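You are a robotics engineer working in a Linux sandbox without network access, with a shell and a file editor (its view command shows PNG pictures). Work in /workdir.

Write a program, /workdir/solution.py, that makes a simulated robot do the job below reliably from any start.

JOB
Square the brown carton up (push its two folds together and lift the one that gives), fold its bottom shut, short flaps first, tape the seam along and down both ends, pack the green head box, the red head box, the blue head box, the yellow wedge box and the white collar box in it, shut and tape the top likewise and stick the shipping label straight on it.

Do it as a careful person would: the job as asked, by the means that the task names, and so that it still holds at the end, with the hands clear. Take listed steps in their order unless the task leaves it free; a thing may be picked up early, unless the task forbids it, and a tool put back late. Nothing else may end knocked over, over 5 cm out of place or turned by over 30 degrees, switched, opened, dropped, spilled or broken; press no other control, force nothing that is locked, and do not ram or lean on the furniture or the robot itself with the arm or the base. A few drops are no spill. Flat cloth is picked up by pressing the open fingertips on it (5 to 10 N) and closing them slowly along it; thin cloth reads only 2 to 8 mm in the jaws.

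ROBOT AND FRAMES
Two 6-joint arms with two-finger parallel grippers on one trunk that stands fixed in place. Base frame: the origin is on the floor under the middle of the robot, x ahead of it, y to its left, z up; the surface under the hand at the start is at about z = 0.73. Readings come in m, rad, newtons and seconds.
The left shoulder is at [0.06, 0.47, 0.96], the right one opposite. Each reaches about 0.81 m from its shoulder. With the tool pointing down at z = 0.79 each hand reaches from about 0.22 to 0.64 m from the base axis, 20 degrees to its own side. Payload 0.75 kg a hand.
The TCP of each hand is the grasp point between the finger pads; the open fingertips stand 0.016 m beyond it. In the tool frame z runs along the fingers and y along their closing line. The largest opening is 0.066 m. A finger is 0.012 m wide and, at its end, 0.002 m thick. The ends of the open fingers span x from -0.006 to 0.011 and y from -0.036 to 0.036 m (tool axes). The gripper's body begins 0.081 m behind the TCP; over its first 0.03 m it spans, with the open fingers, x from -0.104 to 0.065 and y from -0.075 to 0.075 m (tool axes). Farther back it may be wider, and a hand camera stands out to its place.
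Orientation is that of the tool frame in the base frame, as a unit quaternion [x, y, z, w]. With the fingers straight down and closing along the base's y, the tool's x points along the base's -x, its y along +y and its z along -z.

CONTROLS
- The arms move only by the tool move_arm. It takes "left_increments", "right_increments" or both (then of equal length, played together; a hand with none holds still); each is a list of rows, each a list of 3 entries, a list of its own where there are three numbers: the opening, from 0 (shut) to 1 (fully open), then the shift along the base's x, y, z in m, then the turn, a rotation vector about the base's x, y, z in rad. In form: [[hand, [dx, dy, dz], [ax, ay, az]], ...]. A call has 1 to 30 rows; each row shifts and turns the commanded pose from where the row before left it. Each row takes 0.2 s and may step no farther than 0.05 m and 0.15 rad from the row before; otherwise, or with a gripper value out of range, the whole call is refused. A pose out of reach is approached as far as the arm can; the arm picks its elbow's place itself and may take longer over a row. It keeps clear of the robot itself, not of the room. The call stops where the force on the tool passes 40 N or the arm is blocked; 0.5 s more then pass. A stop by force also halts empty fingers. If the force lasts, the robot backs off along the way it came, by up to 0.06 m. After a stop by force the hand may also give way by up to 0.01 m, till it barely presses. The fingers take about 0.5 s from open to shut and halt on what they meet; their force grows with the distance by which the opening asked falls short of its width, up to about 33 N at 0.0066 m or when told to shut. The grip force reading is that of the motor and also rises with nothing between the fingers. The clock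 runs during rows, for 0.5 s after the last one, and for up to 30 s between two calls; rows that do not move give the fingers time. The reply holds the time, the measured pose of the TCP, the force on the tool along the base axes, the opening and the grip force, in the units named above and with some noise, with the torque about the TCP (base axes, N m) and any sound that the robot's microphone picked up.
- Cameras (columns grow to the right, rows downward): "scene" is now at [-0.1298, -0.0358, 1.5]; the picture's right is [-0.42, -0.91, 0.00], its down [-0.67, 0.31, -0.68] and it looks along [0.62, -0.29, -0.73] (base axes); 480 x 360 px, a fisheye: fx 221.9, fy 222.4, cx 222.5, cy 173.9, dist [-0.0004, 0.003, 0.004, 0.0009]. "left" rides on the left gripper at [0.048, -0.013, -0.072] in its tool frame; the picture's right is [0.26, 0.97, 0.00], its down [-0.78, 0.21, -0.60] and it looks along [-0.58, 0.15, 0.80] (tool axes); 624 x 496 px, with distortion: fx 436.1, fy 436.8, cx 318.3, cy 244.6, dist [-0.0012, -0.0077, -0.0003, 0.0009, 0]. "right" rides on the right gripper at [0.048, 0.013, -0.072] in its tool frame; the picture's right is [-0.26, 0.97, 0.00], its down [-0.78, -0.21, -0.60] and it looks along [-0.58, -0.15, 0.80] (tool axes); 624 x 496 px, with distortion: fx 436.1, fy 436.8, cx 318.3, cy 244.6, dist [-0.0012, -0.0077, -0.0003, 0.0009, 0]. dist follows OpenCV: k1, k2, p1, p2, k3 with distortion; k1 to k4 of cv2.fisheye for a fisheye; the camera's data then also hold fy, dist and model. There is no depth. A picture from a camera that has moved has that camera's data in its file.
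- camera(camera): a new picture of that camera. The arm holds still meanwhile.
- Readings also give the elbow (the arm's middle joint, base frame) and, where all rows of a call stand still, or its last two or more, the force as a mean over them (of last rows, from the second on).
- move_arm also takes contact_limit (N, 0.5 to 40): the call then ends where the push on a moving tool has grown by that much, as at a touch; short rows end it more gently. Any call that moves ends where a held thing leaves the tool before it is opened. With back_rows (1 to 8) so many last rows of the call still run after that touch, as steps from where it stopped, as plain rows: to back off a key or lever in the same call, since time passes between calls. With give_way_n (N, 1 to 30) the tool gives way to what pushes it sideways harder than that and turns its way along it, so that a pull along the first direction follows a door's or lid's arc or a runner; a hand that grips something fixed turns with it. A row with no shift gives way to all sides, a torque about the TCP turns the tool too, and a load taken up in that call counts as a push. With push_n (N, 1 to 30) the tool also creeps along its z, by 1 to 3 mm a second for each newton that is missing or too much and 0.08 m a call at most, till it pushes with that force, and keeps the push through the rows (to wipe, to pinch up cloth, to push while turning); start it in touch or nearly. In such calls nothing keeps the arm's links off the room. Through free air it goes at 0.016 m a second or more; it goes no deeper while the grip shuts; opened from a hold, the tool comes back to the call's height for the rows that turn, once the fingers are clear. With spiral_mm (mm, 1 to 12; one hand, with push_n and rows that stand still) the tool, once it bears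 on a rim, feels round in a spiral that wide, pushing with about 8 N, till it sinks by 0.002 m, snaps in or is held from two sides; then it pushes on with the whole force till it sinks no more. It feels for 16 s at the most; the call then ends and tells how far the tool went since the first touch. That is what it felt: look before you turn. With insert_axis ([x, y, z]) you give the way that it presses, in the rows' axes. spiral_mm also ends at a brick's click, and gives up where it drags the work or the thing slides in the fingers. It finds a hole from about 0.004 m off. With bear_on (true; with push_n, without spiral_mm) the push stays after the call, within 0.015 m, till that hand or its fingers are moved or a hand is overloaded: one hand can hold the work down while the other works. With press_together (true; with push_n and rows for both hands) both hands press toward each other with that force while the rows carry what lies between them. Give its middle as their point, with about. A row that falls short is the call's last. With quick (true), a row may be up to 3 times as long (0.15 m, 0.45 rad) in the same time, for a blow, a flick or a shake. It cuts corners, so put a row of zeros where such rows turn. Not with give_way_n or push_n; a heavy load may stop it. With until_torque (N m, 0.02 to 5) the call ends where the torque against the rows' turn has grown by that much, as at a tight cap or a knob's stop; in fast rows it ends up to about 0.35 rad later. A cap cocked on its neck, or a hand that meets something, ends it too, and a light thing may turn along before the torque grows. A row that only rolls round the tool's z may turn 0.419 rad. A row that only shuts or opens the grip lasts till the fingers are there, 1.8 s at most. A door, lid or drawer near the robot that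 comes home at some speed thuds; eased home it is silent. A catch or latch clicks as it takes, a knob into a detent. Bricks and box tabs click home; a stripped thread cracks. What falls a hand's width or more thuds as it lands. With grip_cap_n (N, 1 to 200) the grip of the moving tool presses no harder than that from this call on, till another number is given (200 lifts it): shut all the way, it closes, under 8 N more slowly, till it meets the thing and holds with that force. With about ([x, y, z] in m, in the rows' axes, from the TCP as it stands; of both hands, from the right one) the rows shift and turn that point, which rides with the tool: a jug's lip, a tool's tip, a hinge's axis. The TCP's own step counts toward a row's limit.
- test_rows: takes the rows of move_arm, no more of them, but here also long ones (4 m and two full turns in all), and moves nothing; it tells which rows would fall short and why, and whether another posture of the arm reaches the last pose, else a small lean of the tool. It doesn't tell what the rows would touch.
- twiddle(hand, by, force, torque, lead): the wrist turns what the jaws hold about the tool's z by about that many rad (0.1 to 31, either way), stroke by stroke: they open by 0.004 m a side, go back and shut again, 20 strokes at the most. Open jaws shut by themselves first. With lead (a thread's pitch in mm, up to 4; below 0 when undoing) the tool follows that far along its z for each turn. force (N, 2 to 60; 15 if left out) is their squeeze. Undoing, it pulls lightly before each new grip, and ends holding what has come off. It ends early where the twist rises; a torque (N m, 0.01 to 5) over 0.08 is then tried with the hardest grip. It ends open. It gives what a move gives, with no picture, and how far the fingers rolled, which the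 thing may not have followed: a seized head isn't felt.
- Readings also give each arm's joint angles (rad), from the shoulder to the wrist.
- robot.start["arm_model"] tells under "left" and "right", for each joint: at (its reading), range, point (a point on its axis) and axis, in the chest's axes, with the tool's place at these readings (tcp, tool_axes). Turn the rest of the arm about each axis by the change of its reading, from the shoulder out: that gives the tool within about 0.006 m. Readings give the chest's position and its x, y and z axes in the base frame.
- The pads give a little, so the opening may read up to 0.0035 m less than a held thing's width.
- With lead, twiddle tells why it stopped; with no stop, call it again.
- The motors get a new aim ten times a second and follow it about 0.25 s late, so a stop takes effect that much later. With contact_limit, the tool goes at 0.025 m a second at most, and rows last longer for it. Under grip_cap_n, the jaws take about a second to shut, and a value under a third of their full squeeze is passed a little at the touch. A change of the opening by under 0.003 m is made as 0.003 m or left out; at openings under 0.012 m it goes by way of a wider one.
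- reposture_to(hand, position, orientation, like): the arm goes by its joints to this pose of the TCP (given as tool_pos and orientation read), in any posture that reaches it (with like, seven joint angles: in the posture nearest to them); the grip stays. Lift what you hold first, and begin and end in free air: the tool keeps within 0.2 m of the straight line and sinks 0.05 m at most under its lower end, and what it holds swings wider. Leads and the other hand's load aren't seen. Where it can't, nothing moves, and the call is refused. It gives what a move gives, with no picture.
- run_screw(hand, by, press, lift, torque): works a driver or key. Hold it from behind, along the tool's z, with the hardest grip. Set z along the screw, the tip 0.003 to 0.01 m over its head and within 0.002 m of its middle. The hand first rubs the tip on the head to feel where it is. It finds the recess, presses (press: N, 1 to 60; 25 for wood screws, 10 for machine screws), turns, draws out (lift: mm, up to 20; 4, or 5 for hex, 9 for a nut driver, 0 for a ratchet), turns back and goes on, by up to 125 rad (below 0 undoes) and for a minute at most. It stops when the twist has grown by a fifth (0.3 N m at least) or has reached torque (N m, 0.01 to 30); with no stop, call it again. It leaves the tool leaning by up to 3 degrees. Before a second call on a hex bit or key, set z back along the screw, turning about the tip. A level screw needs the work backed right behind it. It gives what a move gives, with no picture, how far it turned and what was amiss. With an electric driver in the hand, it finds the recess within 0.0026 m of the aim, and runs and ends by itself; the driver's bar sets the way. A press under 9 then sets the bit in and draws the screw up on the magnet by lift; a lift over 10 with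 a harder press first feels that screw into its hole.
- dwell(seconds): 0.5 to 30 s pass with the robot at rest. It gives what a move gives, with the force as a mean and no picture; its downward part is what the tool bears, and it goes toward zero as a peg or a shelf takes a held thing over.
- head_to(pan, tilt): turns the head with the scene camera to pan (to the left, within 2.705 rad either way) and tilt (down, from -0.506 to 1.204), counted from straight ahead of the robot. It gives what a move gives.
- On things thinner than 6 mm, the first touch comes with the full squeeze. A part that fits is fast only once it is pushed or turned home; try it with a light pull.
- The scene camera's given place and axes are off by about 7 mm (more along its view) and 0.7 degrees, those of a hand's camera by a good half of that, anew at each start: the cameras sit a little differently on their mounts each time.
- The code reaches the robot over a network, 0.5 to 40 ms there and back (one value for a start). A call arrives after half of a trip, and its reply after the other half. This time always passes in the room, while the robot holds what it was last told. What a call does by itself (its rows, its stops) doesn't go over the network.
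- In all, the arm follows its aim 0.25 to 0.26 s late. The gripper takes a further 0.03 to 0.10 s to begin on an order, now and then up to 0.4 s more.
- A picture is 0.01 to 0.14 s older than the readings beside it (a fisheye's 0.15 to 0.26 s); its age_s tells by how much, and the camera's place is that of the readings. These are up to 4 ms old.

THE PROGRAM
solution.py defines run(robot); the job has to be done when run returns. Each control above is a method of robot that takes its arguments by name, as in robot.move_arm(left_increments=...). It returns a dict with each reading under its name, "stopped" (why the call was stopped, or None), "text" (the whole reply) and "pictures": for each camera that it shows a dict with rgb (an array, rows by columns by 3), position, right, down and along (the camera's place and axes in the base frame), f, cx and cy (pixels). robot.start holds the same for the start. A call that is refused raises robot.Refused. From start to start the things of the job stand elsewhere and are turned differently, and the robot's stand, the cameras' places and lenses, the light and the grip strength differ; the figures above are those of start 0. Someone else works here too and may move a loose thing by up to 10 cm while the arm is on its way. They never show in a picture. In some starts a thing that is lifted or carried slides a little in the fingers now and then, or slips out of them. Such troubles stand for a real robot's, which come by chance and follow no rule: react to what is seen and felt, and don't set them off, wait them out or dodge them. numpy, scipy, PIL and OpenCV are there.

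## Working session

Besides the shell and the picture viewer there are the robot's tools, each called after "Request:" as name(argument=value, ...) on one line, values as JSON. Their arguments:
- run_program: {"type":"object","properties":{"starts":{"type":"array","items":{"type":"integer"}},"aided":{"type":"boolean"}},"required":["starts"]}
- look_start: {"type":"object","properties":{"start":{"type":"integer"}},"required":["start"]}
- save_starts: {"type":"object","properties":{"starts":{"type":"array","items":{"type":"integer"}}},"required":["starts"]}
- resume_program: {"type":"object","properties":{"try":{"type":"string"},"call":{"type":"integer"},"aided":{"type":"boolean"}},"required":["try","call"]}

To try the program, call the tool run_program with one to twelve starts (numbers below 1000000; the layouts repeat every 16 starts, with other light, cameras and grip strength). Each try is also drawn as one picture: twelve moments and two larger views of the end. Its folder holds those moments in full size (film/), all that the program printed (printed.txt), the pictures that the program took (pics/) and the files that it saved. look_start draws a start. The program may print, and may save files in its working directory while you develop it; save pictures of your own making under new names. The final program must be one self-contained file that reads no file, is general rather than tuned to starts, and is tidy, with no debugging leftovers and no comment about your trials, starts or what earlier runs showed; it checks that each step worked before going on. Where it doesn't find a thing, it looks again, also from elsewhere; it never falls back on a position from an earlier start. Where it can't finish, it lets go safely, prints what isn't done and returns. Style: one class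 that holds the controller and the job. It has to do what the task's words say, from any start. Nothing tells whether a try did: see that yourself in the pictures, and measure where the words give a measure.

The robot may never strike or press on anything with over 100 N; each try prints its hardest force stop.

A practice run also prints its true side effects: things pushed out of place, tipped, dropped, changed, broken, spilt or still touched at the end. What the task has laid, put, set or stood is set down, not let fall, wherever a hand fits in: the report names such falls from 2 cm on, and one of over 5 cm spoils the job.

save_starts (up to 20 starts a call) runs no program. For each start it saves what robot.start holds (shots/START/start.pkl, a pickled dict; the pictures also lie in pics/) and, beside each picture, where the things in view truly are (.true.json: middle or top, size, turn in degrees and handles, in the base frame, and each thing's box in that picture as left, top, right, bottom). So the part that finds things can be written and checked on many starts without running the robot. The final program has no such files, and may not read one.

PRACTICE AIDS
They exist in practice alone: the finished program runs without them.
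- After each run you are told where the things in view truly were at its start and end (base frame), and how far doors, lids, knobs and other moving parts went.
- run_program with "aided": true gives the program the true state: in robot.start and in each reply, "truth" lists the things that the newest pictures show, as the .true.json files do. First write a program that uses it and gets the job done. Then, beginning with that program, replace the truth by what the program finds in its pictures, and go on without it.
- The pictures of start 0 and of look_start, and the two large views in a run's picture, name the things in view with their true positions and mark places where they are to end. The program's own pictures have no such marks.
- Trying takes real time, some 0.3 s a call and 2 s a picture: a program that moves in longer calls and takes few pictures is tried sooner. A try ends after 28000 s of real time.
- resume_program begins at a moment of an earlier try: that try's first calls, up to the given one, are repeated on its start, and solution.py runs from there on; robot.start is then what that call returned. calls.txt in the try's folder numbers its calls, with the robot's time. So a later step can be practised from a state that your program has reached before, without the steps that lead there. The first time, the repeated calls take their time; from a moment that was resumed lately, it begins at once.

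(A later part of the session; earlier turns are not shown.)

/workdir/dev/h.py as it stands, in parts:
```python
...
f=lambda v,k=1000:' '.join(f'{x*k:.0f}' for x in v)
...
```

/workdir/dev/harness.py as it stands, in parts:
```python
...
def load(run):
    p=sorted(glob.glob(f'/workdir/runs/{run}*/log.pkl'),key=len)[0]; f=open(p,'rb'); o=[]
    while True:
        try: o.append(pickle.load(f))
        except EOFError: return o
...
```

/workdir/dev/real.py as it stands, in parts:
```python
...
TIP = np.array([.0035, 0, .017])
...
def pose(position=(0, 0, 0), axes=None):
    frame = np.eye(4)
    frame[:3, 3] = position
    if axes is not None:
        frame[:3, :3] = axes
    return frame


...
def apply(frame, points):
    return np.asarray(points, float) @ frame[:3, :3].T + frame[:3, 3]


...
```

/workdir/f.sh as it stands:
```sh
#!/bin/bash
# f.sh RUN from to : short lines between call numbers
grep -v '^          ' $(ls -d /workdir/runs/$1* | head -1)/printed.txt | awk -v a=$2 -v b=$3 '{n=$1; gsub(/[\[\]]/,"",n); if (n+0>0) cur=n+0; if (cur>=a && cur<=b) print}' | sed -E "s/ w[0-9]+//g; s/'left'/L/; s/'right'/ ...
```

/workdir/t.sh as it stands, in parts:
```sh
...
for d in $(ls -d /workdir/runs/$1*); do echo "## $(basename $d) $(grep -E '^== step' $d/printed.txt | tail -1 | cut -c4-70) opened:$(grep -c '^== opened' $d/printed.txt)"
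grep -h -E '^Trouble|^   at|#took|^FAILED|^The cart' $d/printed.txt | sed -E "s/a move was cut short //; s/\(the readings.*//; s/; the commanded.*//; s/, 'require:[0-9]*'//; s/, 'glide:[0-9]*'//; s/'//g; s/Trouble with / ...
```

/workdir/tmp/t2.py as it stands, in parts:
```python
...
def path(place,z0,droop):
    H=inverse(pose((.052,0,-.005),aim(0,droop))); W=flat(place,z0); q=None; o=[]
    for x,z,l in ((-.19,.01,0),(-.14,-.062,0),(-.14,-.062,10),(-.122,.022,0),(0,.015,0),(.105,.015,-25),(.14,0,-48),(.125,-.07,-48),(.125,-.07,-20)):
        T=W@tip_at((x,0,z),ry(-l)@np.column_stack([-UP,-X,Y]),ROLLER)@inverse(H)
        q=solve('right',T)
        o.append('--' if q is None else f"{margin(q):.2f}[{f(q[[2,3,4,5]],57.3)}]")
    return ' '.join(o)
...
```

```bash
cd /workdir && cat tmp/flapsee.py tmp/insp.py tmp/pic.py; sed -n 1,198p src/30_vis.py
```

```text
import sys; sys.path.insert(0,'/workdir/dev')
from h import *
import re,os
class Replay:
    class Refused(Exception): pass
    def __init__(s,L,n): s.L={c[0]:c for c in L}; s.n=n; s.start=next(c[3] for c in L[::-1] if c[0]<=n and 'left_tool_pos' in c[3]); s.truth=s.L[n][3]['truth']
    def camera(s,camera): return s.L[s.n][3]
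    def T(s): return {t['name']:t for t in s.truth}
def at(run,state,n):
    R=Replay(load(run),n); J=CartonPacker(R); reply=J.reply; J.__dict__.update(pickle.load(open(f'/workdir/runs/{run}/state_{state}.pkl','rb'))); J.reply=reply; return R,J
if __name__=='__main__':
  for d in sorted(glob.glob('/workdir/runs/091*')):
    run=os.path.basename(d); txt=open(d+'/printed.txt').read()
    for step in (4,12):
        m=re.search(rf'== step {step} .* @(\d+)',txt)
        if not m: continue
        n=int(m[1]); R,J=at(run,n,n); t=time.time(); s=J.see_carton(doubt=.02,flaps=(30,0,30,0)); print(run[9:],step,f'{s:.2f}',tcarton(R,J),round(time.time()-t,1))
from flapsee import *
def go(run,state,upper,place=None,ns=None):
    L=load(run); ls=[c[0] for c in L if c[1]=='camera' and c[2]['camera']=='left']; ss=[c[0] for c in L if c[1]=='camera' and c[2]['camera']=='scene']
    nl=ns or ls[-1]; nsn=max(s for s in ss if s<nl)
    R,J=at(run,state,nsn); v0=J.look('scene'); R2=Replay(L,nl); J.robot=R2; J.reply=R2.start; v1=J.look('left')
    R2.truth=list({t['name']:t for k in (nsn,nl) for t in R.L[k][3]['truth']}.values())
    C=harness.true_carton(R2)[0]; x=C[:3,0]*np.sign(C[1,0]); true=np.r_[C[:2,3],bearing(x)]
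    for off in (.05,0,0),(-.03,.02,10),(0,0,0):
        J.places['carton']=true+off; J.upper=np.array(upper,float); J.corner=90; t=time.time()
        for doubt,flaps in SEQ: m=J.see_carton(doubt,flaps=flaps,views=[v0,v1])
        print(run[9:],f'{m:.2f}',tcarton(R2,J)[22:],round(time.time()-t,1))
SEQ=(.05,45),(.02,30),(.008,10)
for a in [('096_start20',262,(53,92,53,92)),('096_start21',148,(53,92,53,92)),('096_start24',282,(53,92,53,92)),('096_start17',146,(53,92,53,92)),('096_start18',432,(53,92,53,92))]: go(*a)
"""pic.py cols scale run:n ... : montage of pictures by the harness's call numbers"""
import sys; sys.path.insert(0,'/workdir/dev')
from h import *
cols,sc=int(sys.argv[1]),float(sys.argv[2]); o=[]; C={}
for a in sys.argv[3:]:
    run,ns=a.split(':'); L=C.get(run) or C.setdefault(run,{c[0]:c for c in load(run)})
    for n in ns.split(','):
        for cam,p in L[int(n)][3].get('pictures',{}).items():
            im=p['rgb'][...,::-1]
            im=im[::-1,::-1] if cam!='scene' else im[60:300,70:390]
            im=cv2.resize(im,(int(624*sc),int(480*sc)),interpolation=cv2.INTER_AREA if cam!='scene' else cv2.INTER_CUBIC); im=np.clip(im*min(2.2,max(1,235/np.percentile(im,99))),0,255).astype(np.uint8)
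            cv2.putText(im,f'{run[4:]}:{n}',(3,14),0,.5,(0,255,255)); o.append(im)
o+=[o[0]*0]*(-len(o)%cols); cv2.imwrite('/workdir/tmp/a.png',np.vstack([np.hstack(o[i:i+cols]) for i in range(0,len(o),cols)]))


# Vision. A view is a picture with its camera's data; a layer is a colour's name with the parts that have it.

def project(view, camera, points):
    c, d = apply(inverse(camera), points), view['dist']
    if view['model'] == 'fisheye':
        r = np.hypot(c[:, 0], c[:, 1]) + 1e-12
        t = np.arctan2(r, c[:, 2])
        xy = c[:, :2] * (t * (1 + d[0] * t ** 2 + d[1] * t ** 4 + d[2] * t ** 6 + d[3] * t ** 8) / r)[:, None]
    else:
        u, v = (c[:, :2] / np.maximum(c[:, 2:], 1e-3)).T
        r2 = np.minimum(u * u + v * v, 2.)
        k = 1 + d[0] * r2 + d[1] * r2 ** 2 + d[4] * r2 ** 3
        bend = np.clip([2 * d[2] * u * v + d[3] * (r2 + 2 * u * u), d[2] * (r2 + 2 * v * v) + 2 * d[3] * u * v], -.1, .1)
        xy = np.column_stack([u * k, v * k]) + bend.T
    return xy * view['focal'] + view['middle']


def sample(image, pixels):
    return map_coordinates(image, [pixels[..., 1], pixels[..., 0]], order=1)


def disc(radius):
    return cv2.getStructuringElement(cv2.MORPH_ELLIPSE, (2 * radius + 1,) * 2)


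def chroma(view):
    """Logarithms of red over blue, of green over both, and of the brightness."""
    r, g, b = np.log(cv2.GaussianBlur(view['rgb'], (0, 0), .8) + 4).transpose(2, 0, 1)
    return np.array([r - b, g - (r + b) / 2, np.maximum(np.maximum(r, g), b)])


def table_grid(step, height):
    x, y = np.mgrid[.15:.72:step, -.8:.45:step]
    return np.dstack([x, y, np.full(x.shape, height)])


def mat_colour(views):
    """The chroma of the mat, which is the bluest large patch on the table."""
    found = []
    for view in views:
        pixels = project(view, view['pose'], table_grid(.005, TABLE)[10:-20, 25:-25].reshape(-1, 3))
        found.append(np.column_stack([sample(channel, pixels) for channel in chroma(view)]))
    found = np.vstack(found)
    found = found[found[:, 2] > np.percentile(found[found[:, 2] > 0, 2], 75) - .8]
    mat = np.percentile(found, 15, axis=0)
    for _ in range(5):
        mat = np.median(found[np.abs(found[:, 0] - mat[0]) < .08], axis=0)
    return mat


def colour_maps(view, mat):
    """For each colour, how surely each pixel has it."""
    warm, green, bright = chroma(view) - mat[:, None, None].astype(np.float32)
    yellowish = green - np.maximum(.16, .28 * warm - .15)
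    reddish = -green - .1 * warm - .03
    neutral = ((warm - .15) / .15, (.55 - warm) / .15, (.15 - np.abs(green)) / .1)
    tests = {'brown': ((warm - .58) / .3, -reddish / .1, -yellowish / .1),
             'tape': ((warm - 1.1) / .2, -reddish / .1, -yellowish / .1),
             'yellow': ((warm - .8) / .4, yellowish / .1),
             'red': ((warm - .65) / .4, reddish / .15),
             'green': ((green - .25) / .25, (.65 - warm) / .2),
             'blue': ((-.2 - warm) / .2,),
             'plain': ((warm - .1) / .15, *neutral[1:]),
             'white': (*neutral, (bright + .45) / .3),
             'paper': (*neutral, (bright - .2) / .3),
             'grey': ((warm - .1) / .15, *neutral[1:], (np.abs(bright + .1) - .3) / .2),
             'dark': ((warm + .1) / .1, (1. - warm) / .2, (.2 - np.abs(green)) / .1, (-.65 - bright) / .2)}
    maps = {name: np.clip(.5 + np.minimum.reduce(terms), 0, 1) for name, terms in tests.items()}
    for name in (*BOXES, 'paper'):  # closes the gaps that the lettering leaves
        maps[name] = cv2.morphologyEx(maps[name], cv2.MORPH_CLOSE, disc(4))
    return maps


def contours(view, camera, parts, step):
    """Each part's outline as a polygon whose points lie at a share of the way between two numbered corners."""
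    found, first = [], 0
    for part in parts:
        local = apply(inverse(camera), part)
        if local[:, 2].min() > .02:
            ring = cv2.convexHull((local[:, :2] / local[:, 2:]).astype(np.float32), returnPoints=False).ravel()
            after = np.roll(ring, -1)
            counts = np.maximum(1, np.linalg.norm(part[ring] - part[after], axis=1) / step).astype(int)
            a, b, n = np.repeat(ring, counts), np.repeat(after, counts), np.repeat(counts, counts)
            share = (np.arange(len(n)) - np.repeat(np.cumsum(counts) - counts, counts)) / n
            polygon = project(view, camera, part[a] + share[:, None] * (part[b] - part[a]))
            found.append((polygon, a + first, b + first, share + .5 / n))
        first += len(part)
    return found


def paint(view, outlines):
    mask = np.zeros(view['rgb'].shape[:2], np.uint8)
    for polygon, *_ in outlines:
        cv2.fillConvexPoly(mask, np.round(np.clip(polygon, -9000, 9000) * 16).astype(np.int32), 1, shift=4)
    return mask


def hidden(view, parts, rim=0):
    """The view with the pixels that show these parts, and a rim round them, to be ignored."""
    mask = cv2.dilate(paint(view, contours(view, view['pose'], parts, .06)), disc(rim))
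    return {**view, 'blind': np.maximum(view['blind'], mask)}


def cover(view, layers):
    """How many pixels of the layers have their colour, how many can be seen, and how many of it lie just outside."""
    inside = seen = outside = 0.
    for colour, parts in layers:
        mask = paint(view, contours(view, view['pose'], parts, .06))
        x, y, w, h = cv2.boundingRect(mask)
        window = np.s_[max(y - 8, 0):y + h + 8, max(x - 8, 0):x + w + 8]
        mask, clear = mask[window], 1 - view['blind'][window]
        found = view['colours'][colour][window] * clear
        inside += (found * mask).sum()
        seen += (clear * mask).sum()
        outside += (found * (cv2.dilate(mask, disc(6)) - mask)).sum()
    return inside, seen, outside


def match(view, layers):
    """The layers' agreement with the view, from 0 to 1."""
    inside, seen, outside = cover(view, layers)
    return inside / (seen + outside + 30)


def search(views, model, start, spans, rounds=4):
    """Scans one parameter after the other for the layers that cover most of their colour and least else."""
    def score(x):
        return sum(2.3 * inside - seen for inside, seen, _ in (cover(view, model(x)) for view in views))

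    x = np.array(start, float)
    for scale in .55 ** np.arange(rounds):
        for step in np.diag(spans)[np.nonzero(spans)]:
            x = max((x + step * scale * k / 3 for k in (0, 1, -1, 2, -2, 3, -3)), key=score)
    return x


def find_edges(view, camera, layers, reach):
    """Where the layers' outlines are seen: two corners, the share between them, the pixel and the normal."""
    found, first = [(np.zeros(0, int), np.zeros(0, int), np.zeros(0), np.zeros((0, 2)), np.zeros((0, 2)))], 0
    along = np.arange(-reach - 4., reach + 5.)
    for colour, parts in layers:
        outlines = contours(view, camera, parts, .006)
        first, base = first + sum(map(len, parts)), first
        if not outlines:
            continue
        mask = paint(view, outlines).astype(np.float32)
        pixel, a, b, share = (np.concatenate(column) for column in zip(*outlines))
        run = np.vstack([np.roll(polygon, -1, 0) - polygon for polygon, *_ in outlines])
        pixel, normal = pixel + run / 2, run[:, ::-1] * [1, -1] / (np.linalg.norm(run, axis=1)[:, None] + 1e-9)
        keep = np.nonzero((sample(mask, pixel - 3 * normal) > .9) & (sample(mask, pixel + 3 * normal) < .1))[0]
        line = pixel[keep, None] + normal[keep, None] * along[:, None]
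        level, clear = sample(view['colours'][colour], line), sample(1 - view['blind'], line) > .9
        windows = [np.lib.stride_tricks.sliding_window_view(v, 9, axis=1) for v in (level, clear)]
        drop = windows[0] @ np.array([1, 1, 1, 1, 0, -1, -1, -1, -1]) / 4 * windows[1].all(2)
        best = (drop * (1 - .3 * np.abs(along[4:-4]) / reach)).argmax(1)
        sure = drop[np.arange(len(keep)), best] > .45
        keep, best = keep[sure], best[sure]
        line = pixel[keep, None] + normal[keep, None] * (along[best + 4, None] + np.arange(-3, 4))[..., None]
        rgb = np.dstack([sample(view['rgb'][..., c], line) for c in range(3)])
        contrast = rgb[:, :1] - rgb[:, -1:]
        filled = np.clip(((rgb - rgb[:, -1:]) * contrast).sum(2) / ((contrast ** 2).sum(2) + 1), 0, 1).sum(1)
        found.append((a[keep] + base, b[keep] + base, share[keep],
                      line[:, 3] + normal[keep] * (filled - 3.5)[:, None], normal[keep]))
    return [np.concatenate(column) for column in zip(*found)]


def fit(views, model, start, spread, reaches=(12, 7, 4, 3), cameras=None):
    """Fits the outlines of model(x) to the edges in the views; cameras(x) gives their poses if these are sought too.

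    Returns the parameters, their uncertainty and the number of edge points that agree in each view.
    """
    def poses(x):
        return cameras(x) if cameras else [view['pose'] for view in views]

    def misses(x):
        corners = np.vstack([part for _, parts in model(x) for part in parts])
        return [((project(view, camera, corners[a] + share[:, None] * (corners[b] - corners[a])) - pixel) * normal).sum(1)
                for view, camera, (a, b, share, pixel, normal) in zip(views, poses(x), edges)]

    x, spread = np.array(start, float), np.array(spread, float)
    for reach in reaches:
        edges = [find_edges(view, camera, model(x), reach) for view, camera in zip(views, poses(x))]
        miss = np.concatenate(misses(x))
        slope = np.column_stack([(np.concatenate(misses(x + step * 1e-3)) - miss) * 1e3 for step in np.diag(spread)])
        scale, step = max(reach / 3, 1.), np.zeros(len(x))
        for _ in range(6):
            weight = 1 / (1 + ((miss + slope @ step) / scale) ** 2) ** 2 / (2 * scale) ** 2
            certainty = slope.T @ (slope * weight[:, None]) + np.eye(len(x))
            step = -np.linalg.solve(certainty, slope.T @ (weight * miss) + (x - start) / spread)
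        x += step * spread
    return x, np.sqrt(np.diag(np.linalg.inv(certainty))) * spread, [int((np.abs(m) < 1.5).sum()) for m in misses(x)]


def blobs(view, colour, height, inner, outer, count):
    """Places on the table where a disc is most of that colour and a ring round it least."""
    grid = table_grid(.004, height)
```

```bash
cd /workdir && W=150 ./f.sh 097_start37 92 170 | cut -c1-150 | head -60
```

```text
92 refind carton scene True 339 -147 95 err ?
== step 1 laying the things out @92 t=173.7 real=279
93 refind carton scene True 338 -147 95 err ?
== laid @93 t=173.7 real=281
105 ready L(328 -20 732) e(1 10 5) F(0 -2 0) R(365 -420 734) e(1 -0 0) F(-0 -1 2) | true(346 -223 737 h95 c2 t0) b[0 ? 0 0] est c2 [0 0 0 0]
106 2 8 1.00 L(329 -20 732) e(1 13 5) F(-3 3 1) R(361 -398 734) e(-1 12 0) F(1 -0 0) | true(345 -210 737 h95 c2 t0) b[0 ? 0 0] est c2 [0 0 0 0]
107 2 16 1.30 L(329 -22 734) e(2 12 7) F(-4 14 1) R(360 -396 734) e(-3 14 0) F(2 -10 0) | true(344 -207 737 h94 c2 t0) b[0 ? 0 0] est c2 [0 0 0 0]
108 2 22 1.22 L(329 -21 733) e(2 12 6) F(-6 30 1) R(361 -398 734) e(-2 12 0) F(3 -26 0) | true(345 -208 737 h94 c2 t0) b[0 ? 0 0] est c2 [0 0 0 0]
109 2.5 26 1.22 L(331 -20 733) e(4 13 6) F(-6 36 2) R(360 -398 734) e(-3 11 -1) F(3 -29 -1) | true(345 -208 738 h94 c2 t1) b[0 ? 0 0] est c2 [0 0 0 0]
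110 3.5 26 1.22 L(332 -20 733) e(4 13 6) F(-7 37 2) R(360 -398 736) e(-3 11 -1) F(4 -31 -4) | true(345 -208 739 h93 c3 t1) b[0 ? 0 0] est c2 [0 0 0 0]
111 6 26 1.22 L(332 -20 733) e(5 13 6) F(-7 35 2) R(360 -398 743) e(-2 11 -1) F(4 -29 -2) | true(346 -208 742 h94 c6 t1) b[0 ? 0 0] est c2 [0 0 0 0]
112 10 22 1.22 L(334 -22 734) e(6 12 7) F(-2 25 1) R(361 -397 755) e(-2 10 1) F(3 -24 -0) | true(347 -208 749 h93 c11 t1) t[0 ? 0 0] est c2 [0 0 0 0]
113 15 18 1.22 L(334 -22 735) e(7 11 8) F(-2 20 0) R(360 -393 768) e(-3 11 2) F(3 -19 2) | true(347 -206 755 h93 c16 t1) t[0 ? 0 0] est c2 [0 0 0 0]
114 22 15 1.22 L(335 -22 735) e(8 12 7) F(-3 16 -0) R(359 -388 784) e(-3 11 1) F(1 -15 2) | true(347 -203 763 h94 c22 t1) t[0 ? 0 0] est c2 [0 0 0 0]
115 32 12 1.22 L(335 -22 735) e(8 12 8) F(-0 10 -0) R(359 -376 808) e(-2 11 2) F(1 -9 0) | true(347 -197 775 h94 c32 t0) t[0 ? 0 0] est c2 [0 0 0 0]
116 45 10 1.22 L(335 -22 734) e(8 12 7) F(-0 6 -1) R(358 -355 835) e(-1 10 3) F(-1 -8 3) | true(346 -187 787 h94 c45 t1) t[0 ? 0 0] est c2 [0 0 0 0]
117 50 9 1.22 L(332 -20 733) e(4 13 6) F(0 4 0) R(356 -345 843) e(-2 11 3) F(-0 -6 2) | true(343 -180 790 h94 c49 t0) b[0 ? 0 0] est c2 [0 0 0 0]
118 65 8 1.22 L(332 -20 732) e(4 14 5) F(0 4 1) R(354 -312 866) e(-1 12 6) F(-0 -5 4) | true(342 -163 801 h95 c64 t0) t[0 ? 0 0] est c2 [0 0 0 0]
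119 85 7 1.22 L(332 -19 732) e(4 14 5) F(0 1 0) R(349 -259 882) e(-1 14 10) F(-2 -3 5) | true(340 -136 808 h95 c86 t0) b[0 ? 0 0] est c2 [0 0 0 0]
122 see 0.96 true(344 -197 768 h94 c27 t0) t[0 ? 0 0] est c27 [0 0 0 -0]
== opened @122 t=211.3 real=351
 [127] stoppedstopped in row 4 (left hand)the force on the tool passed its limit at 40 N (the readings are from after the 
Trouble with squaring the cartona move was cut short (stopped in row 4 (left hand)the force on the tool passed its limit at 40 N (the readings are fro
 at 127 ['square:1380', 'overbend:1351', 'set_backstop:1306', 'glide:765', 'require:575']
134 see 0.96 true?
 [138] stoppedstopped in row 4 (left hand)the force on the tool passed its limit at 40 N (the readings are from after the 
Trouble with squaring the cartona move was cut short (stopped in row 4 (left hand)the force on the tool passed its limit at 40 N (the readings are fro
 at 138 ['square:1380', 'overbend:1351', 'set_backstop:1306', 'glide:765', 'require:575']
142 see 0.96 true?
 [149] stoppedstopped in row 3 (left hand)the force on the tool passed its limit at 40 N (the readings are from after the 
Trouble with squaring the cartona move was cut short (stopped in row 3 (left hand)the force on the tool passed its limit at 40 N (the readings are fro
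 at 149 ['square:1380', 'overbend:1357', 'glide:765', 'require:575']
156 see 0.96 true?
 [160] stoppedstopped in row 4 (left hand)the force on the tool passed its limit at 40 N (the readings are from after the 
Trouble with squaring the cartona move was cut short (stopped in row 4 (left hand)the force on the tool passed its limit at 40 N (the readings are fro
 at 160 ['square:1380', 'overbend:1351', 'set_backstop:1306', 'glide:765', 'require:575']
164 see 0.96 true?
 [168] stoppedstopped in row 4 (left hand)the force on the tool passed its limit at 41 N (the readings are from after the 
Trouble with squaring the cartona move was cut short (stopped in row 4 (left hand)the force on the tool passed its limit at 41 N (the readings are fro
 at 168 ['square:1380', 'overbend:1351', 'set_backstop:1306', 'glide:765', 'require:575']
Not donesquaring the carton, standing it on its top, folding the bottom shut, taping the bottom, standing the carton upright, packing the green box, p
FAILED RuntimeError('the left hand cannot reach [0.36 0.03 0.83]') ['run:11', 'ends:92', 'go:821', 'require:575']
```

```bash
cd /workdir && for s in 33 34 36 40 42 43 47; do echo "# $s"; awk '/== step 3/{f=1} f&&/\{/{print} /^Trouble with fold|== step 4/{if(f)exit}' runs/097_start$s/printed.txt | sed -E "s/^[0-9]+ //; s/L\(.*true//; s/ err.*//; s/'left'/L/; s/'right'/R/; s/: //g; s/ t0//; s/ b\[/[/; s/[{}]//g" | awk '{printf "%s | ", $0} END{print ""}' | sed 's/ 85[34] / /g'; done
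```

```text
# 33
R45 (327 -75 h99 c88)[0 42 0 0] | R100 (325 -75 h99 c89)[0 100 0 0] | R-20 (327 -83 h99 c88)[0 53 0 0] | L-20 (334 -81 h99 c87)[0 53 0 0] | L45 (335 -72 h99 c85)[-2 53 -1 44] | L100 (338 -73 h98 c87)[-2 53 -4 82] | R100 (327 -75 h98 c87)[-2 97 1 114] | L115, R115 (327 -75 h98 c87)[-2 112 7 127] | L128, R128 (328 -76 h98 c88)[-2 121 9 136] | L140, R140 (328 -76 h98 c88)[-2 125 9 137] | R150 (328 -76 h98 c88)[? 128 9 138] | L80, R80 (326 -72 h97 c87)[-1 84 2 112] | R20 (322 -72 856 h91 c90 t1)[20 81 1 85] | R52 (310 -104 h83 c91)[27 82 1 85] | R75 (312 -103 h84 c91)[84 89 1 89] | R90 (313 -103 h84 c91)[90 90 1 90] | L20 (316 -103 h84 c90)[90 90 24 90] | L52 (320 -100 h84 c87)[90 90 49 90] | L75 (317 -100 h84 c87)[90 90 82 90] | L90 (315 -99 h84 c87)[90 90 90 90] | L45, R45 (314 -96 h84 c90)[64 88 62 88] | 
# 34
R45 (327 -80 h97 c88)[0 47 0 0] | R100 (326 -80 h97 c89)[0 99 0 0] | R-20 (324 -91 h100 c88)[0 53 0 0] | L-20 (332 -89 h100 c88)[0 54 0 0] | L45 (333 -79 h100 c85)[-2 54 -1 42] | L100 (334 -79 h100 c86)[-2 57 -7 77] | R100 (316 -71 h104 c87)[-1 103 -3 123] | L115, R115 (318 -71 h104 c87)[-0 115 -3 134] | L128, R128 (320 -73 h104 c87)[1 142 -2 141] | L140, R140 (320 -73 h104 c87)[1 158 -3 143] | L150, R150 (318 -78 h104 c90)[2 157 -3 154] | L80, R80 (318 -80 h104 c87)[2 96 -1 106] | R20 (319 -80 856 h101 c88 t1)[22 95 -1 96] | R52 (315 -111 h94 c87)[46 95 -1 96] | R75 (315 -110 h94 c87)[83 95 -1 96] | R90 (315 -110 h94 c87)[90 95 -1 96] | L20 (318 -110 h94 c87)[90 95 25 96] | L52 (317 -110 h93 c87)[90 95 66 96] | L75 (315 -110 h93 c87)[90 95 82 96] | L90 (315 -110 h94 c87)[90 95 90 96] | L45, R45 (313 -106 h94 c92)[66 95 60 96] | 
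# 36
R45 (329 -74 h98 c93)[0 40 0 0] | R100 (328 -74 h97 c92)[0 105 -1 0] | R-20 (319 -89 h103 c89)[0 54 -1 0] | L-20 (326 -88 h103 c89)[0 88 -1 0] | L45 (327 -77 h103 c87)[0 92 -1 33] | L100 (327 -77 h102 c87)[0 92 -1 87] | R100 (320 -76 h103 c87)[-0 100 -1 106] | L115, R115 (320 -76 h103 c87)[-0 116 -1 125] | L128, R128 (320 -76 h103 c88)[-0 129 -2 142] | L140, R140 (320 -76 h103 c88)[-0 150 -4 159] | L150, R150 (320 -76 h103 c88)[-0 158 -4 158] | L80, R80 (319 -77 h102 c89)[-0 97 -1 96] | R20 (315 -82 857 h99 c87 t2)[21 97 -1 95] | R52 (306 -119 h93 c87)[44 97 -1 95] | R75 (307 -118 h94 c87)[79 97 -1 95] | R90 (306 -118 h94 c87)[90 97 -1 95] | L20 (308 -118 h93 c87)[90 97 25 95] | L52 (305 -116 h92 c87)[90 97 65 95] | L75 (303 -116 h92 c87)[90 97 81 95] | L90 (303 -116 h92 c87)[90 97 90 95] | L45, R45 (299 -111 h93 c92)[65 97 62 95] | 
# 40
R45 (327 -76 h98 c93)[0 54 0 0] | R100 (327 -82 h100 c90)[0 98 -1 0] | R-20 (327 -96 h103 c89)[0 53 -1 0] | L-20 (328 -96 h103 c89)[0 108 -1 0] | L45 (328 -98 h103 c88)[0 102 -1 1] | L100 (331 -110 856 h104 c87 t1)[0 105 -1 4] | R100 (330 -114 h103 c88)[-1 97 -1 3] | L115, R115 (330 -118 h104 c87)[-1 104 -1 2] | L128, R128 (331 -119 h103 c87)[-1 107 -2 4] | L140, R140 (331 -120 h103 c87)[-1 113 -3 2] | L150, R150 (331 -120 h103 c87)[-1 120 -2 -2] | L80, R80 (329 -121 h103 c87)[-1 76 -2 -1] | R20 (329 -124 856 h94 c94 t2)[20 72 -5 -1] | R52 (311 -159 h88 c94)[22 72 -8 -1] | 
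# 42
R45 (329 -81 h98 c89)[0 44 1 0] | R100 (328 -81 h97 c89)[0 103 1 0] | R-20 (324 -95 h97 c90)[0 52 1 0] | L-20 (326 -95 h97 c89)[0 122 1 0] | L45 (325 -102 h97 c87)[0 107 1 3] | L100 (328 -116 857 h98 c87 t1)[0 108 1 4] | R100 (330 -122 h99 c87)[-0 94 1 2] | L115, R115 (332 -128 h99 c87)[-0 100 1 2] | L128, R128 (333 -130 h99 c88)[-0 105 1 7] | L140, R140 (333 -130 h99 c88)[-0 109 0 6] | L150, R150 (333 -130 h99 c88)[-0 115 0 2] | L80, R80 (330 -130 h99 c88)[-0 72 0 -1] | R20 (332 -135 855 h89 c95 t1)[20 67 -8 -1] | R52 (313 -165 h84 c96 t1)[22 68 -10 -1] | 
# 43
R45 (332 -77 h97 c91)[0 40 0 0] | R100 (331 -76 h97 c92)[0 99 0 0] | R-20 (327 -85 h97 c89)[0 49 0 0] | L-20 (333 -84 h97 c89)[0 85 0 0] | L45 (335 -77 h97 c87)[0 87 0 40] | L100 (333 -77 h97 c87)[0 97 0 103] | R100 (328 -79 h97 c87)[-0 99 0 105] | L115, R115 (330 -79 h97 c87)[-0 110 -0 110] | L128, R128 (329 -80 h97 c88)[-0 128 -0 115] | L140, R140 (328 -80 h97 c88)[-0 141 -0 118] | R150 (328 -80 h97 c88)[-0 158 -1 118] | L80, R80 (321 -75 h99 c87)[-0 104 -1 104] | R20 (318 -80 856 h95 c87 t2)[21 98 -1 98] | R52 (310 -113 h91 c87)[45 98 -1 98] | R75 (313 -112 h91 c88)[78 96 -1 96] | R90 (313 -112 h91 c87)[90 96 -1 96] | L20 (316 -112 h91 c87)[90 96 22 96] | L52 (320 -111 h91 c87)[90 96 48 96] | L75 (317 -111 h91 c87)[90 96 83 96] | L90 (316 -111 h91 c87)[90 96 90 96] | L45, R45 (313 -110 h91 c92)[58 96 61 96] | 
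# 47
R45 (325 -72 h99 c92)[0 42 1 0] | R100 (322 -74 h99 c92)[0 101 -1 0] | R-20 (319 -83 h102 c90)[0 54 -1 0] | L-20 (326 -81 h102 c89)[0 57 -1 0] | L45 (328 -72 h102 c86)[-1 58 -1 43] | L100 (328 -72 h102 c87)[-1 59 -4 82] | R100 (315 -62 h106 c87)[-1 101 -2 122] | L115, R115 (317 -65 h108 c87)[-1 125 -2 135] | L128, R128 (321 -67 h107 c86)[0 136 -4 142] | L140, R140 (320 -67 h107 c86)[1 158 -6 146] | L150, R150 (318 -69 h107 c87)[2 158 -6 153] | L80, R80 (317 -69 h106 c87)[1 106 -1 106] | R20 (316 -74 857 h102 c87 t3)[21 98 -1 98] | R52 (309 -110 h96 c87)[50 98 -1 98] | R75 (310 -110 h96 c87)[83 98 -1 98] | R90 (309 -110 h96 c87)[90 98 -1 98] | L20 (311 -109 h96 c87)[90 98 24 96] | L52 (307 -107 h94 c87)[90 98 65 96] | L75 (307 -107 h94 c87)[90 98 82 96] | L90 (306 -107 h94 c87)[90 98 90 96] | L45, R45 (302 -103 h95 c92)[63 96 61 96] | 
```

```bash
cd /workdir && for d in runs/09[1346]_start*; do awk '/== step 3/{f=1} f&&/(1[2-5][08]|: 80)[,}]/{print} /^Trouble with fold|== step 4/{if(f)exit}' $d/printed.txt | sed -E "s/^[0-9]+ //; s/ L\([^)]*\) e\([^)]*\) F\(([^)]*)\) w[0-9]* R\([^)]*\) e\([^)]*\) F\(([^)]*)\).*true\(([0-9]*) (-?[0-9]*) [0-9]* (h[0-9]*) (c[0-9]*)[^)]*\)/ (\1)(\2) \3 \4 \5 \6/; s/ err.*//; s/'left'/L/; s/'right'/R/; s/: //g; s/ b\[/[/; s/[{}]//g" | tail -2 | awk -v d=$(basename $d | sed 's/start//') 'BEGIN{printf "%s ", d}{printf "%s | ", $0} END{print ""}' | sed -E 's/L80, R80 \([^)]*\)\([^)]*\)/->/' ; done | grep '|' | cut -c1-150
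```

```text
091_15 L150, R150 (4 -11 7)(-1 6 4) 324 -71 h100 c92[? 154 -6 158] | -> 319 -66 h102 c90[0 97 -2 98] | 
091_19 L150, R150 (4 -10 6)(-1 6 4) 329 -71 h100 c89[-0 155 -6 159] | -> 324 -68 h102 c89[-0 97 -1 98] | 
091_22 L150, R150 (-2 -7 32)(-1 2 0) 328 -74 h98 c90[0 156 -3 130] | -> 325 -67 h94 c91[0 104 3 120] | 
091_23 L150, R150 (2 -10 6)(0 5 4) 326 -71 h96 c92[0 154 -7 154] | -> 321 -69 h96 c91[0 97 -2 98] | 
091_25 L150, R150 (1 -5 -1)(-2 3 -1) 331 -77 h98 c90[0 155 -4 157] | -> 329 -78 h98 c89[0 93 -1 93] | 
091_26 L150, R150 (4 -11 6)(-0 8 3) 324 -78 h97 c89[0 152 -5 159] | -> 320 -74 h97 c89[0 97 -2 101] | 
091_30 L150, R150 (4 -11 5)(-0 7 2) 322 -76 h98 c88[-0 157 -4 158] | -> 319 -75 h99 c88[-0 97 -2 98] | 
091_4 L150, R150 (4 -8 5)(-2 2 -1) 329 -73 h100 c91[0 158 -4 159] | -> 325 -70 h102 c90[0 96 -2 98] | 
091_5 L150, R150 (3 -8 2)(-3 2 3) 328 -78 h97 c91[0 158 -6 158] | -> 323 -75 h100 c90[0 97 -1 100] | 
091_8 L150, R150 (-9 3 30)(4 9 -1) 321 -79 h98 c89[0 158 4 137] | -> 322 -77 h89 c89[0 123 4 121] | 
096_16 L150, R150 (4 -11 5)(-0 8 0) 323 -78 h99 c89[0 159 -3 159] | -> 322 -79 h100 c88[0 97 -2 94] | 
096_17 L150 (5 -9 4)(0 5 24) 322 -35 h102 c88[0 17 -6 111] | -> 318 -37 h103 c87[0 6 -1 85] | 
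096_18 L150, R150 (3 -10 3)(2 9 6) 324 -76 h96 c90[0 159 -3 153] | -> 325 -79 h97 c90[0 96 -1 97] | 
096_19 L150, R150 (5 -12 3)(-1 9 6) 328 -72 h99 c90[0 159 -5 159] | -> 325 -68 h102 c88[0 96 -1 98] | 
096_20 L150, R150 (3 -10 2)(-0 12 10) 326 -71 h99 c90[0 160 -1 157] | -> 326 -78 h99 c90[0 100 -1 93] | 
096_21 L150, R150 (3 -12 1)(0 9 9) 321 -70 h99 c90[-0 159 -6 160] | -> 322 -70 h98 c90[-0 96 -1 96] | 
096_24 L150, R150 (3 -9 2)(0 10 6) 321 -74 h98 c90[0 160 -2 158] | -> 321 -78 h98 c90[0 98 -2 95] | 
096_25 L150, R150 (4 -12 1)(0 6 7) 326 -71 h100 c91[? 159 -3 159] | -> 328 -74 h100 c90[-1 96 -2 95] | 
096_26 L150, R150 (4 -9 3)(0 6 6) 320 -72 h100 c88[? 159 -4 159] | -> 320 -75 h100 c88[-1 96 -1 96] | 
096_27 L150, R150 (3 -11 2)(2 8 8) 325 -75 h97 c91[0 159 -4 159] | -> 324 -74 h97 c90[0 96 -2 97] | 
096_28 L150, R150 (4 -12 2)(1 9 10) 316 -77 h101 c89[? 159 -5 158] | -> 316 -80 h102 c89[-1 96 -1 96] | 
096_29 L150, R150 (5 -12 9)(-0 7 3) 325 -80 h101 c90[? 157 -5 159] | -> 318 -74 h102 c88[0 96 -1 101] | 
```

```bash
cd /workdir && cat > tmp/calls.py <<'E'
import sys; sys.path.insert(0,'/workdir/dev')
from h import *
run,a,b=sys.argv[1],int(sys.argv[2]),int(sys.argv[3]); hs=sys.argv[4:] or ['left']
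for n,name,kw,r in load(run):
    if a<=n<=b and 'left_tool_pos' in r:
        o=[]
        for h in hs:
            T=pose(r[h+'_tool_pos'],Rotation.from_quat(r[h+'_orientation']).as_matrix()); rows=kw.get(h+'_increments')
            o+=[h[0],'tip',f(apply(T,TIP)),'F',f(r[h+'_wrist_force'],1),'q',f(np.delete(r[h+'_joint angles'],2),57.3),'| rows',len(rows) if rows else 0,f(np.sum([x[1] for x in rows],0)) if rows else '']
        print(n,name[:5],*o,{k:v for k,v in kw.items() if 'incr' not in k and k not in('position','orientation','like')} or '',(r.get('stopped') or '')[:60])
E
python3 tmp/calls.py 097_start37 94 100; python3 tmp/calls.py 097_start37 123 149; echo; python3 tmp/calls.py 097_start43 100 112 | head -0; grep -h "ready" runs/09[67]*/printed.txt | cut -c1-60 | sed 's/^[0-9]* ready//' | awk '{printf "%s %s %s %s %s %s %s %s %s\n",$1,$2,$3,$4,$5,$6,$7,$8,$9}' | paste - -
```

```text
94 repos l tip 275 -59 815 F 2 -5 -1 q 67 44 67 3 58 69 | rows 0  {'hand': 'left'} 
95 move_ l tip 331 -7 791 F 3 -4 -2 q 54 36 95 37 28 33 | rows 5 60 59 -30  
96 move_ l tip 332 -14 747 F -3 3 2 q 54 42 93 44 23 26 | rows 3 -0 -12 -53  
97 move_ l tip 332 -14 732 F -1 1 4 q 54 44 93 48 22 21 | rows 9 0 -0 -33 {'contact_limit': 4} stopped in row 7 (left hand): the force on the tool changed 
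98 move_ l tip 332 -15 732 F -12 22 23 q 54 45 91 43 25 27 | rows 4 -4 -7 -11  
99 repos l tip 332 -15 731 F -12 23 23 q 54 45 91 43 25 28 | rows 0  {'hand': 'right'} 
100 move_ l tip 332 -16 731 F -10 22 21 q 54 45 91 43 25 28 | rows 0   
123 repos l tip 334 26 817 F 0 1 2 q 47 29 114 105 28 -39 | rows 0  {'hand': 'left'} 
124 move_ l tip 337 11 796 F -2 3 2 q 48 34 109 103 28 -38 | rows 2 5 -20 -15  
125 move_ l tip 339 2 751 F -3 3 3 q 49 42 106 113 29 -47 | rows 3 2 -9 -45  
126 move_ l tip 339 1 736 F -1 1 3 q 49 44 105 116 30 -51 | rows 9 1 -0 -33 {'contact_limit': 4} stopped in row 6 (left hand): the force on the tool changed 
127 move_ l tip 340 -0 736 F -2 2 2 q 49 44 105 113 29 -48 | rows 4 -2 -7 -12  stopped in row 4 (left hand): the force on the tool passed i
128 move_ l tip 341 23 816 F 2 -2 -2 q 46 30 112 101 29 -37 | rows 5 0 27 85 {'grip_cap_n': 200} 
129 move_ l tip 340 24 816 F 2 -3 -3 q 46 30 112 101 29 -36 | rows 0  {'grip_cap_n': 200} 
130 repos l tip 338 27 813 F 0 -1 -0 q 46 30 113 100 29 -37 | rows 0  {'hand': 'left'} 
131 move_ l tip 295 544 1032 F 1 0 -1 q -19 -20 112 2 88 -18 | rows 18 -43 508 226  
132 repos l tip 294 545 1033 F 1 -0 -0 q -19 -20 112 2 89 -18 | rows 0  {'hand': 'right'} 
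133 move_ l tip 294 545 1033 F 1 0 -0 q -19 -20 112 2 89 -18 | rows 0   
135 move_ l tip 334 11 796 F -2 3 1 q 48 34 110 102 28 -37 | rows 19 44 -530 -242  
136 move_ l tip 339 4 751 F -2 2 3 q 48 41 107 113 29 -48 | rows 3 1 -9 -45  
137 move_ l tip 339 2 736 F -1 2 3 q 48 44 105 116 30 -51 | rows 9 1 -0 -33 {'contact_limit': 4} stopped in row 6 (left hand): the force on the tool changed 
138 move_ l tip 341 -1 736 F 0 -0 0 q 49 44 104 113 28 -48 | rows 4 -2 -7 -12  stopped in row 4 (left hand): the force on the tool passed i
139 move_ l tip 341 22 816 F 1 -3 -3 q 46 30 111 100 29 -35 | rows 5 0 27 86 {'grip_cap_n': 200} 
140 repos l tip 338 26 812 F 1 -1 0 q 46 30 112 100 29 -36 | rows 0  {'hand': 'left'} 
141 move_ l tip 295 544 1032 F 2 0 -0 q -20 -20 112 3 89 -18 | rows 18 -46 508 224  
143 move_ l tip 336 10 796 F -2 3 2 q 48 34 109 103 28 -37 | rows 19 45 -530 -240  
144 move_ l tip 339 3 751 F -3 3 2 q 49 42 107 112 29 -47 | rows 3 1 -9 -45  
145 move_ l tip 340 2 736 F -0 -1 1 q 48 44 105 116 30 -51 | rows 9 1 -0 -33 {'contact_limit': 4} stopped in row 7 (left hand): the force on the tool changed 
146 move_ l tip 341 -0 735 F -12 23 23 q 49 44 104 113 29 -48 | rows 4 -2 -7 -12  
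147 move_ l tip 342 -1 735 F -10 20 20 q 49 44 104 113 28 -48 | rows 0   
148 move_ l tip 342 -1 735 F -10 18 19 q 49 44 104 113 28 -48 | rows 0   
149 move_ l tip 348 -9 736 F 3 -4 -1 q 49 45 102 111 28 -45 | rows 3 1 -9 0  stopped in row 3 (left hand): the force on the tool passed i

L(347 -21 731) e(3 6 4) F(2 -2 0)	L(345 -21 728) e(4 9 4) F(2 -2 -0)
L(346 -28 731) e(3 9 4) F(0 -2 -0)	L(339 -35 732) e(5 6 4) F(2 -2 -1)
L(343 -31 730) e(5 5 4) F(-0 -0 1)	L(339 -23 731) e(4 5 4) F(1 -2 -0)
L(321 -23 733) e(3 5 4) F(-1 0 1)	L(327 -25 731) e(4 6 4) F(1 -0 -0)
L(341 -22 730) e(3 8 4) F(0 0 0)	L(345 -28 731) e(5 7 4) F(1 -2 -1)
L(345 -18 728) e(4 9 4) F(-1 1 0)	L(342 -19 731) e(5 6 4) F(0 -0 0)
L(342 -15 730) e(4 9 4) F(-1 2 -0)	L(346 -22 731) e(6 7 4) F(1 -2 -0)
L(341 -27 731) e(4 7 4) F(0 0 0)	L(342 -28 729) e(5 6 4) F(1 1 -0)
L(328 -20 732) e(1 10 5) F(0 -2 0)	L(323 -20 732) e(4 6 4) F(0 -1 0)
L(341 -26 733) e(3 6 4) F(0 -1 0)	L(344 -30 732) e(5 7 4) F(1 -2 -1)
L(345 -20 730) e(4 7 4) F(-0 -0 -0)	L(342 -14 731) e(4 6 4) F(-0 2 2)Exception ignored on flushing sys.stdout:
BrokenPipeError: [Errno 32] Broken pipe
```

```bash
cd /workdir && for s in 32 43 47; do awk '/== opened/{n++} n==1{print}' runs/097_start$s/printed.txt | sed -E "s/ w[0-9]+//g; s/ [bt]\[.*//" | sed -n '2,10p' | cut -c1-140; echo; done; python3 tmp/calls.py 097_start32 100 108
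```

```text
108 25 L(352 -6 730) e(10 9 4) F(-2 9 12) R(347 -328 796) e(-2 8 1) F(-3 -7 3) | true(348 -183 767 h92 c26 t0)
109 43 L(351 -8 731) e(9 7 4) F(-2 7 10) R(346 -303 835) e(-3 9 2) F(0 -4 -1) | true(348 -170 787 h91 c45 t0)
110 60 L(349 -9 730) e(7 6 4) F(-2 7 12) R(343 -267 863) e(-5 10 2) F(-0 -2 -2) | true(347 -153 801 h91 c63 t0)
111 78 L(349 -9 730) e(7 6 4) F(-3 10 12) R(340 -222 882) e(-7 12 4) F(-2 -4 0) | true(346 -130 811 h91 c81 t1)
112 95 L(350 -9 730) e(8 6 4) F(-2 11 12) R(342 -185 883) e(-4 4 2) F(-4 -9 -0) | true(346 -110 812 h91 c97 t1)
114 left gone L(339 110 833) e(0 -1 2) F(2 -2 -2) R(343 -180 878) e(-2 4 -0) F(-0 -2 8) | true(346 -108 808 h92 c99 t0)
115 135 L(338 111 832) e(-1 -1 2) F(2 -2 -3) R(340 -95 838) e(-4 0 2) F(-4 -7 14) | true(347 -56 786 h91 c135 t0)
116 max L(338 112 832) e(-0 1 2) F(2 0 -2) R(341 -91 838) e(-3 0 6) F(-4 -15 29) | true(349 -51 786 h91 c135 t0)
119 see 0.95 true(350 -107 808 h91 c88 t0)

133 26 L(347 -21 732) e(8 8 4) F(-2 9 9) R(346 -340 797) e(-4 9 0) F(-2 -6 3) | true(345 -199 768 h91 c27 t0)
134 43 L(345 -23 732) e(6 5 4) F(-1 5 9) R(346 -314 836) e(-2 11 2) F(0 -3 -2) | true(346 -187 788 h91 c46 t0)
135 60 L(345 -24 732) e(5 5 4) F(-2 6 9) R(343 -277 863) e(-4 13 1) F(1 -2 -3) | true(345 -168 802 h91 c64 t0)
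136 78 L(345 -24 732) e(5 5 4) F(-2 9 10) R(342 -236 881) e(-4 12 3) F(-3 -4 -0) | true(344 -147 812 h91 c80 t2)
137 95 L(345 -24 732) e(5 5 4) F(-2 9 9) R(342 -199 883) e(-2 4 2) F(-4 -10 1) | true(344 -127 813 h92 c96 t2)
139 left gone L(335 96 833) e(0 -2 3) F(1 -2 -2) R(342 -194 876) e(-2 3 -2) F(-0 -2 6) | true(344 -125 808 h92 c98 t0)
140 135 L(334 97 833) e(-1 -0 3) F(3 -2 -3) R(339 -109 835) e(-3 -0 -0) F(-4 -6 10) | true(344 -72 786 h91 c135 t0)
141 max L(334 98 833) e(-1 1 3) F(2 0 -3) R(340 -105 836) e(-1 -0 4) F(-4 -14 27) | true(346 -68 786 h91 c135 t0)
144 see 0.96 true(346 -123 808 h91 c88 t0)

139 25 L(348 -7 732) e(7 9 4) F(-5 13 12) R(349 -327 799) e(0 9 3) F(-2 -3 1) | true(344 -179 768 h92 c27 t0)
140 43 L(345 -11 732) e(4 5 4) F(-2 5 8) R(347 -302 836) e(-1 10 3) F(-1 -3 -1) | true(344 -168 787 h92 c46 t0)
141 60 L(345 -11 732) e(4 5 4) F(-2 7 9) R(344 -265 864) e(-3 12 3) F(0 -1 -3) | true(342 -150 803 h91 c63 t1)
142 78 L(345 -11 732) e(4 5 4) F(-3 8 10) R(343 -223 882) e(-3 12 4) F(-3 -4 -0) | true(341 -128 812 h91 c80 t2)
143 95 L(345 -11 732) e(4 5 4) F(-3 8 10) R(344 -186 884) e(-1 4 3) F(-4 -10 1) | true(341 -108 813 h92 c96 t2)
145 left gone L(338 109 833) e(0 -2 3) F(2 -2 -3) R(346 -182 878) e(1 2 -1) F(0 -2 7) | true(341 -106 808 h92 c98 t0)
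146 135 L(338 110 833) e(-0 -1 3) F(1 -2 -3) R(342 -96 837) e(-1 -0 1) F(-4 -7 10) | true(341 -52 786 h92 c135 t0)
147 max L(338 110 833) e(-0 0 3) F(2 0 -2) R(344 -92 837) e(1 0 5) F(-3 -14 28) | true(342 -48 786 h92 c135 t0)
150 see 0.96 true(343 -104 808 h92 c88 t0)

100 move_ l tip 342 16 791 F -3 2 1 q 46 35 107 93 30 -34 | rows 2 4 -19 -16  
101 move_ l tip 343 7 746 F -1 3 2 q 47 43 104 102 30 -43 | rows 3 0 -9 -46  
102 move_ l tip 343 6 730 F -1 -0 3 q 47 45 103 105 31 -47 | rows 9 -0 -1 -33 {'contact_limit': 4} stopped in row 7 (left hand): the force on the tool changed 
103 move_ l tip 347 1 730 F -8 14 17 q 47 46 101 102 30 -44 | rows 4 -3 -8 -12  
104 repos l tip 347 1 730 F -6 13 14 q 47 46 101 102 30 -44 | rows 0  {'hand': 'right'} 
105 move_ l tip 347 1 730 F -5 12 15 q 47 46 101 102 30 -44 | rows 0   
106 move_ l tip 347 1 730 F -5 12 16 q 47 46 101 102 30 -44 | rows 0   
107 move_ l tip 348 0 730 F -5 13 14 q 47 46 101 102 30 -44 | rows 0   
108 move_ l tip 353 -7 730 F -2 9 12 q 47 47 99 101 29 -42 | rows 3 0 -9 0  
```

```bash
cd /workdir && python3 tmp/calls.py 097_start42 210 226 left right 2>/dev/null | sed -E 's/ q [-0-9 ]*\|/ |/g' | cut -c1-190; W=150 ./f.sh 097_start42 212 226 | cut -c1-120
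```

```text
210 move_ l tip 264 -122 873 F -7 -3 -2 | rows 0  r tip 399 -86 941 F 8 1 7 | rows 1 -4 3 -1  
211 move_ l tip 252 -125 872 F -10 2 -0 | rows 4 -2 -1 -0 r tip 384 -121 938 F 16 6 12 | rows 4 -20 -43 -11  
212 move_ l tip 250 -126 872 F -12 3 -0 | rows 0  r tip 384 -125 933 F 16 3 15 | rows 1 -7 -2 -14  
213 move_ l tip 247 -126 872 F -12 2 -1 | rows 0  r tip 381 -125 932 F 18 4 18 | rows 1 -8 2 -3  
214 move_ l tip 240 -129 873 F -8 -1 -1 | rows 3 -16 -7 -1 r tip 373 -125 931 F 8 -2 30 | rows 3 1 -4 -14  
215 move_ l tip 240 -129 873 F -1 -1 0 | rows 0  r tip 374 -124 933 F 0 -0 2 | rows 1 -7 2 -14  stopped in row 1 (right hand): the force on the tool passed 
216 move_ l tip 171 -125 934 F -0 -5 -1 | rows 6 -70 7 70 r tip 374 -124 933 F 1 -0 2 | rows 0  {'grip_cap_n': 200} 
217 move_ l tip 172 -125 935 F -0 -6 -1 | rows 0  r tip 384 -150 1009 F -0 1 -3 | rows 5 12 -27 88 {'grip_cap_n': 200} 
218 move_ l tip 353 449 1029 F 3 -1 1 | rows 30 192 571 79 r tip 385 -151 1011 F 0 1 -3 | rows 0   
219 move_ l tip 255 526 1032 F 2 1 2 | rows 7 -95 79 1 r tip 385 -151 1012 F 1 1 -3 | rows 0   
220 repos l tip 255 526 1032 F 3 0 1 | rows 0  r tip 386 -151 1011 F 3 0 -0 | rows 0  {'hand': 'right'} 
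221 move_ l tip 254 526 1031 F 2 0 1 | rows 0  r tip 213 -699 1032 F 1 -3 1 | rows 26 -175 -541 19  
213 {R52} L(233 -140 877) e(-20 -4 -5) F(-12 2 -1) R(384 -122 936) e(6 -2 3) F(18 4 18) | true(313 -165 853 h84 c96 t1) 
 [215] stoppedstopped in row 1 (right hand)the force on the tool passed its limit at 41 N (the readings are from after t
Trouble with folding the bottom shuta move was cut short (stopped in row 1 (right hand)the force on the tool passed its 
 at 215 ['shut_flaps:1587', 'fold_long_flap:1578', 'bend:1526', 'settle:776', 'glide:765', 'require:575']
222 see 0.02 true(290 -442 871 h178 c90 t17) b[? 66 6 -1] est c95 [0 92 0 92]
223 see 0.06 true(290 -442 871 h178 c90 t17) b[? 66 6 -1] est c105 [0 92 0 92]
224 see 0.07 true(290 -442 871 h178 c90 t17) b[? 66 6 -1] est c115 [0 92 0 92]
225 see 0.70 true(290 -442 871 h178 c90 t17) b[? 66 6 -1] est c129 [0 92 0 92]
226 see 0.78 true(290 -442 871 h178 c90 t17) b[? 66 6 -1] est c142 [0 92 0 92]
Trouble with folding the bottom shutthe left hand cannot reach [ 0.2 -0.45 1. ]
 at 226 ['take_stock:2037', 'inspect_carton:1017', 'go:821', 'require:575']
```

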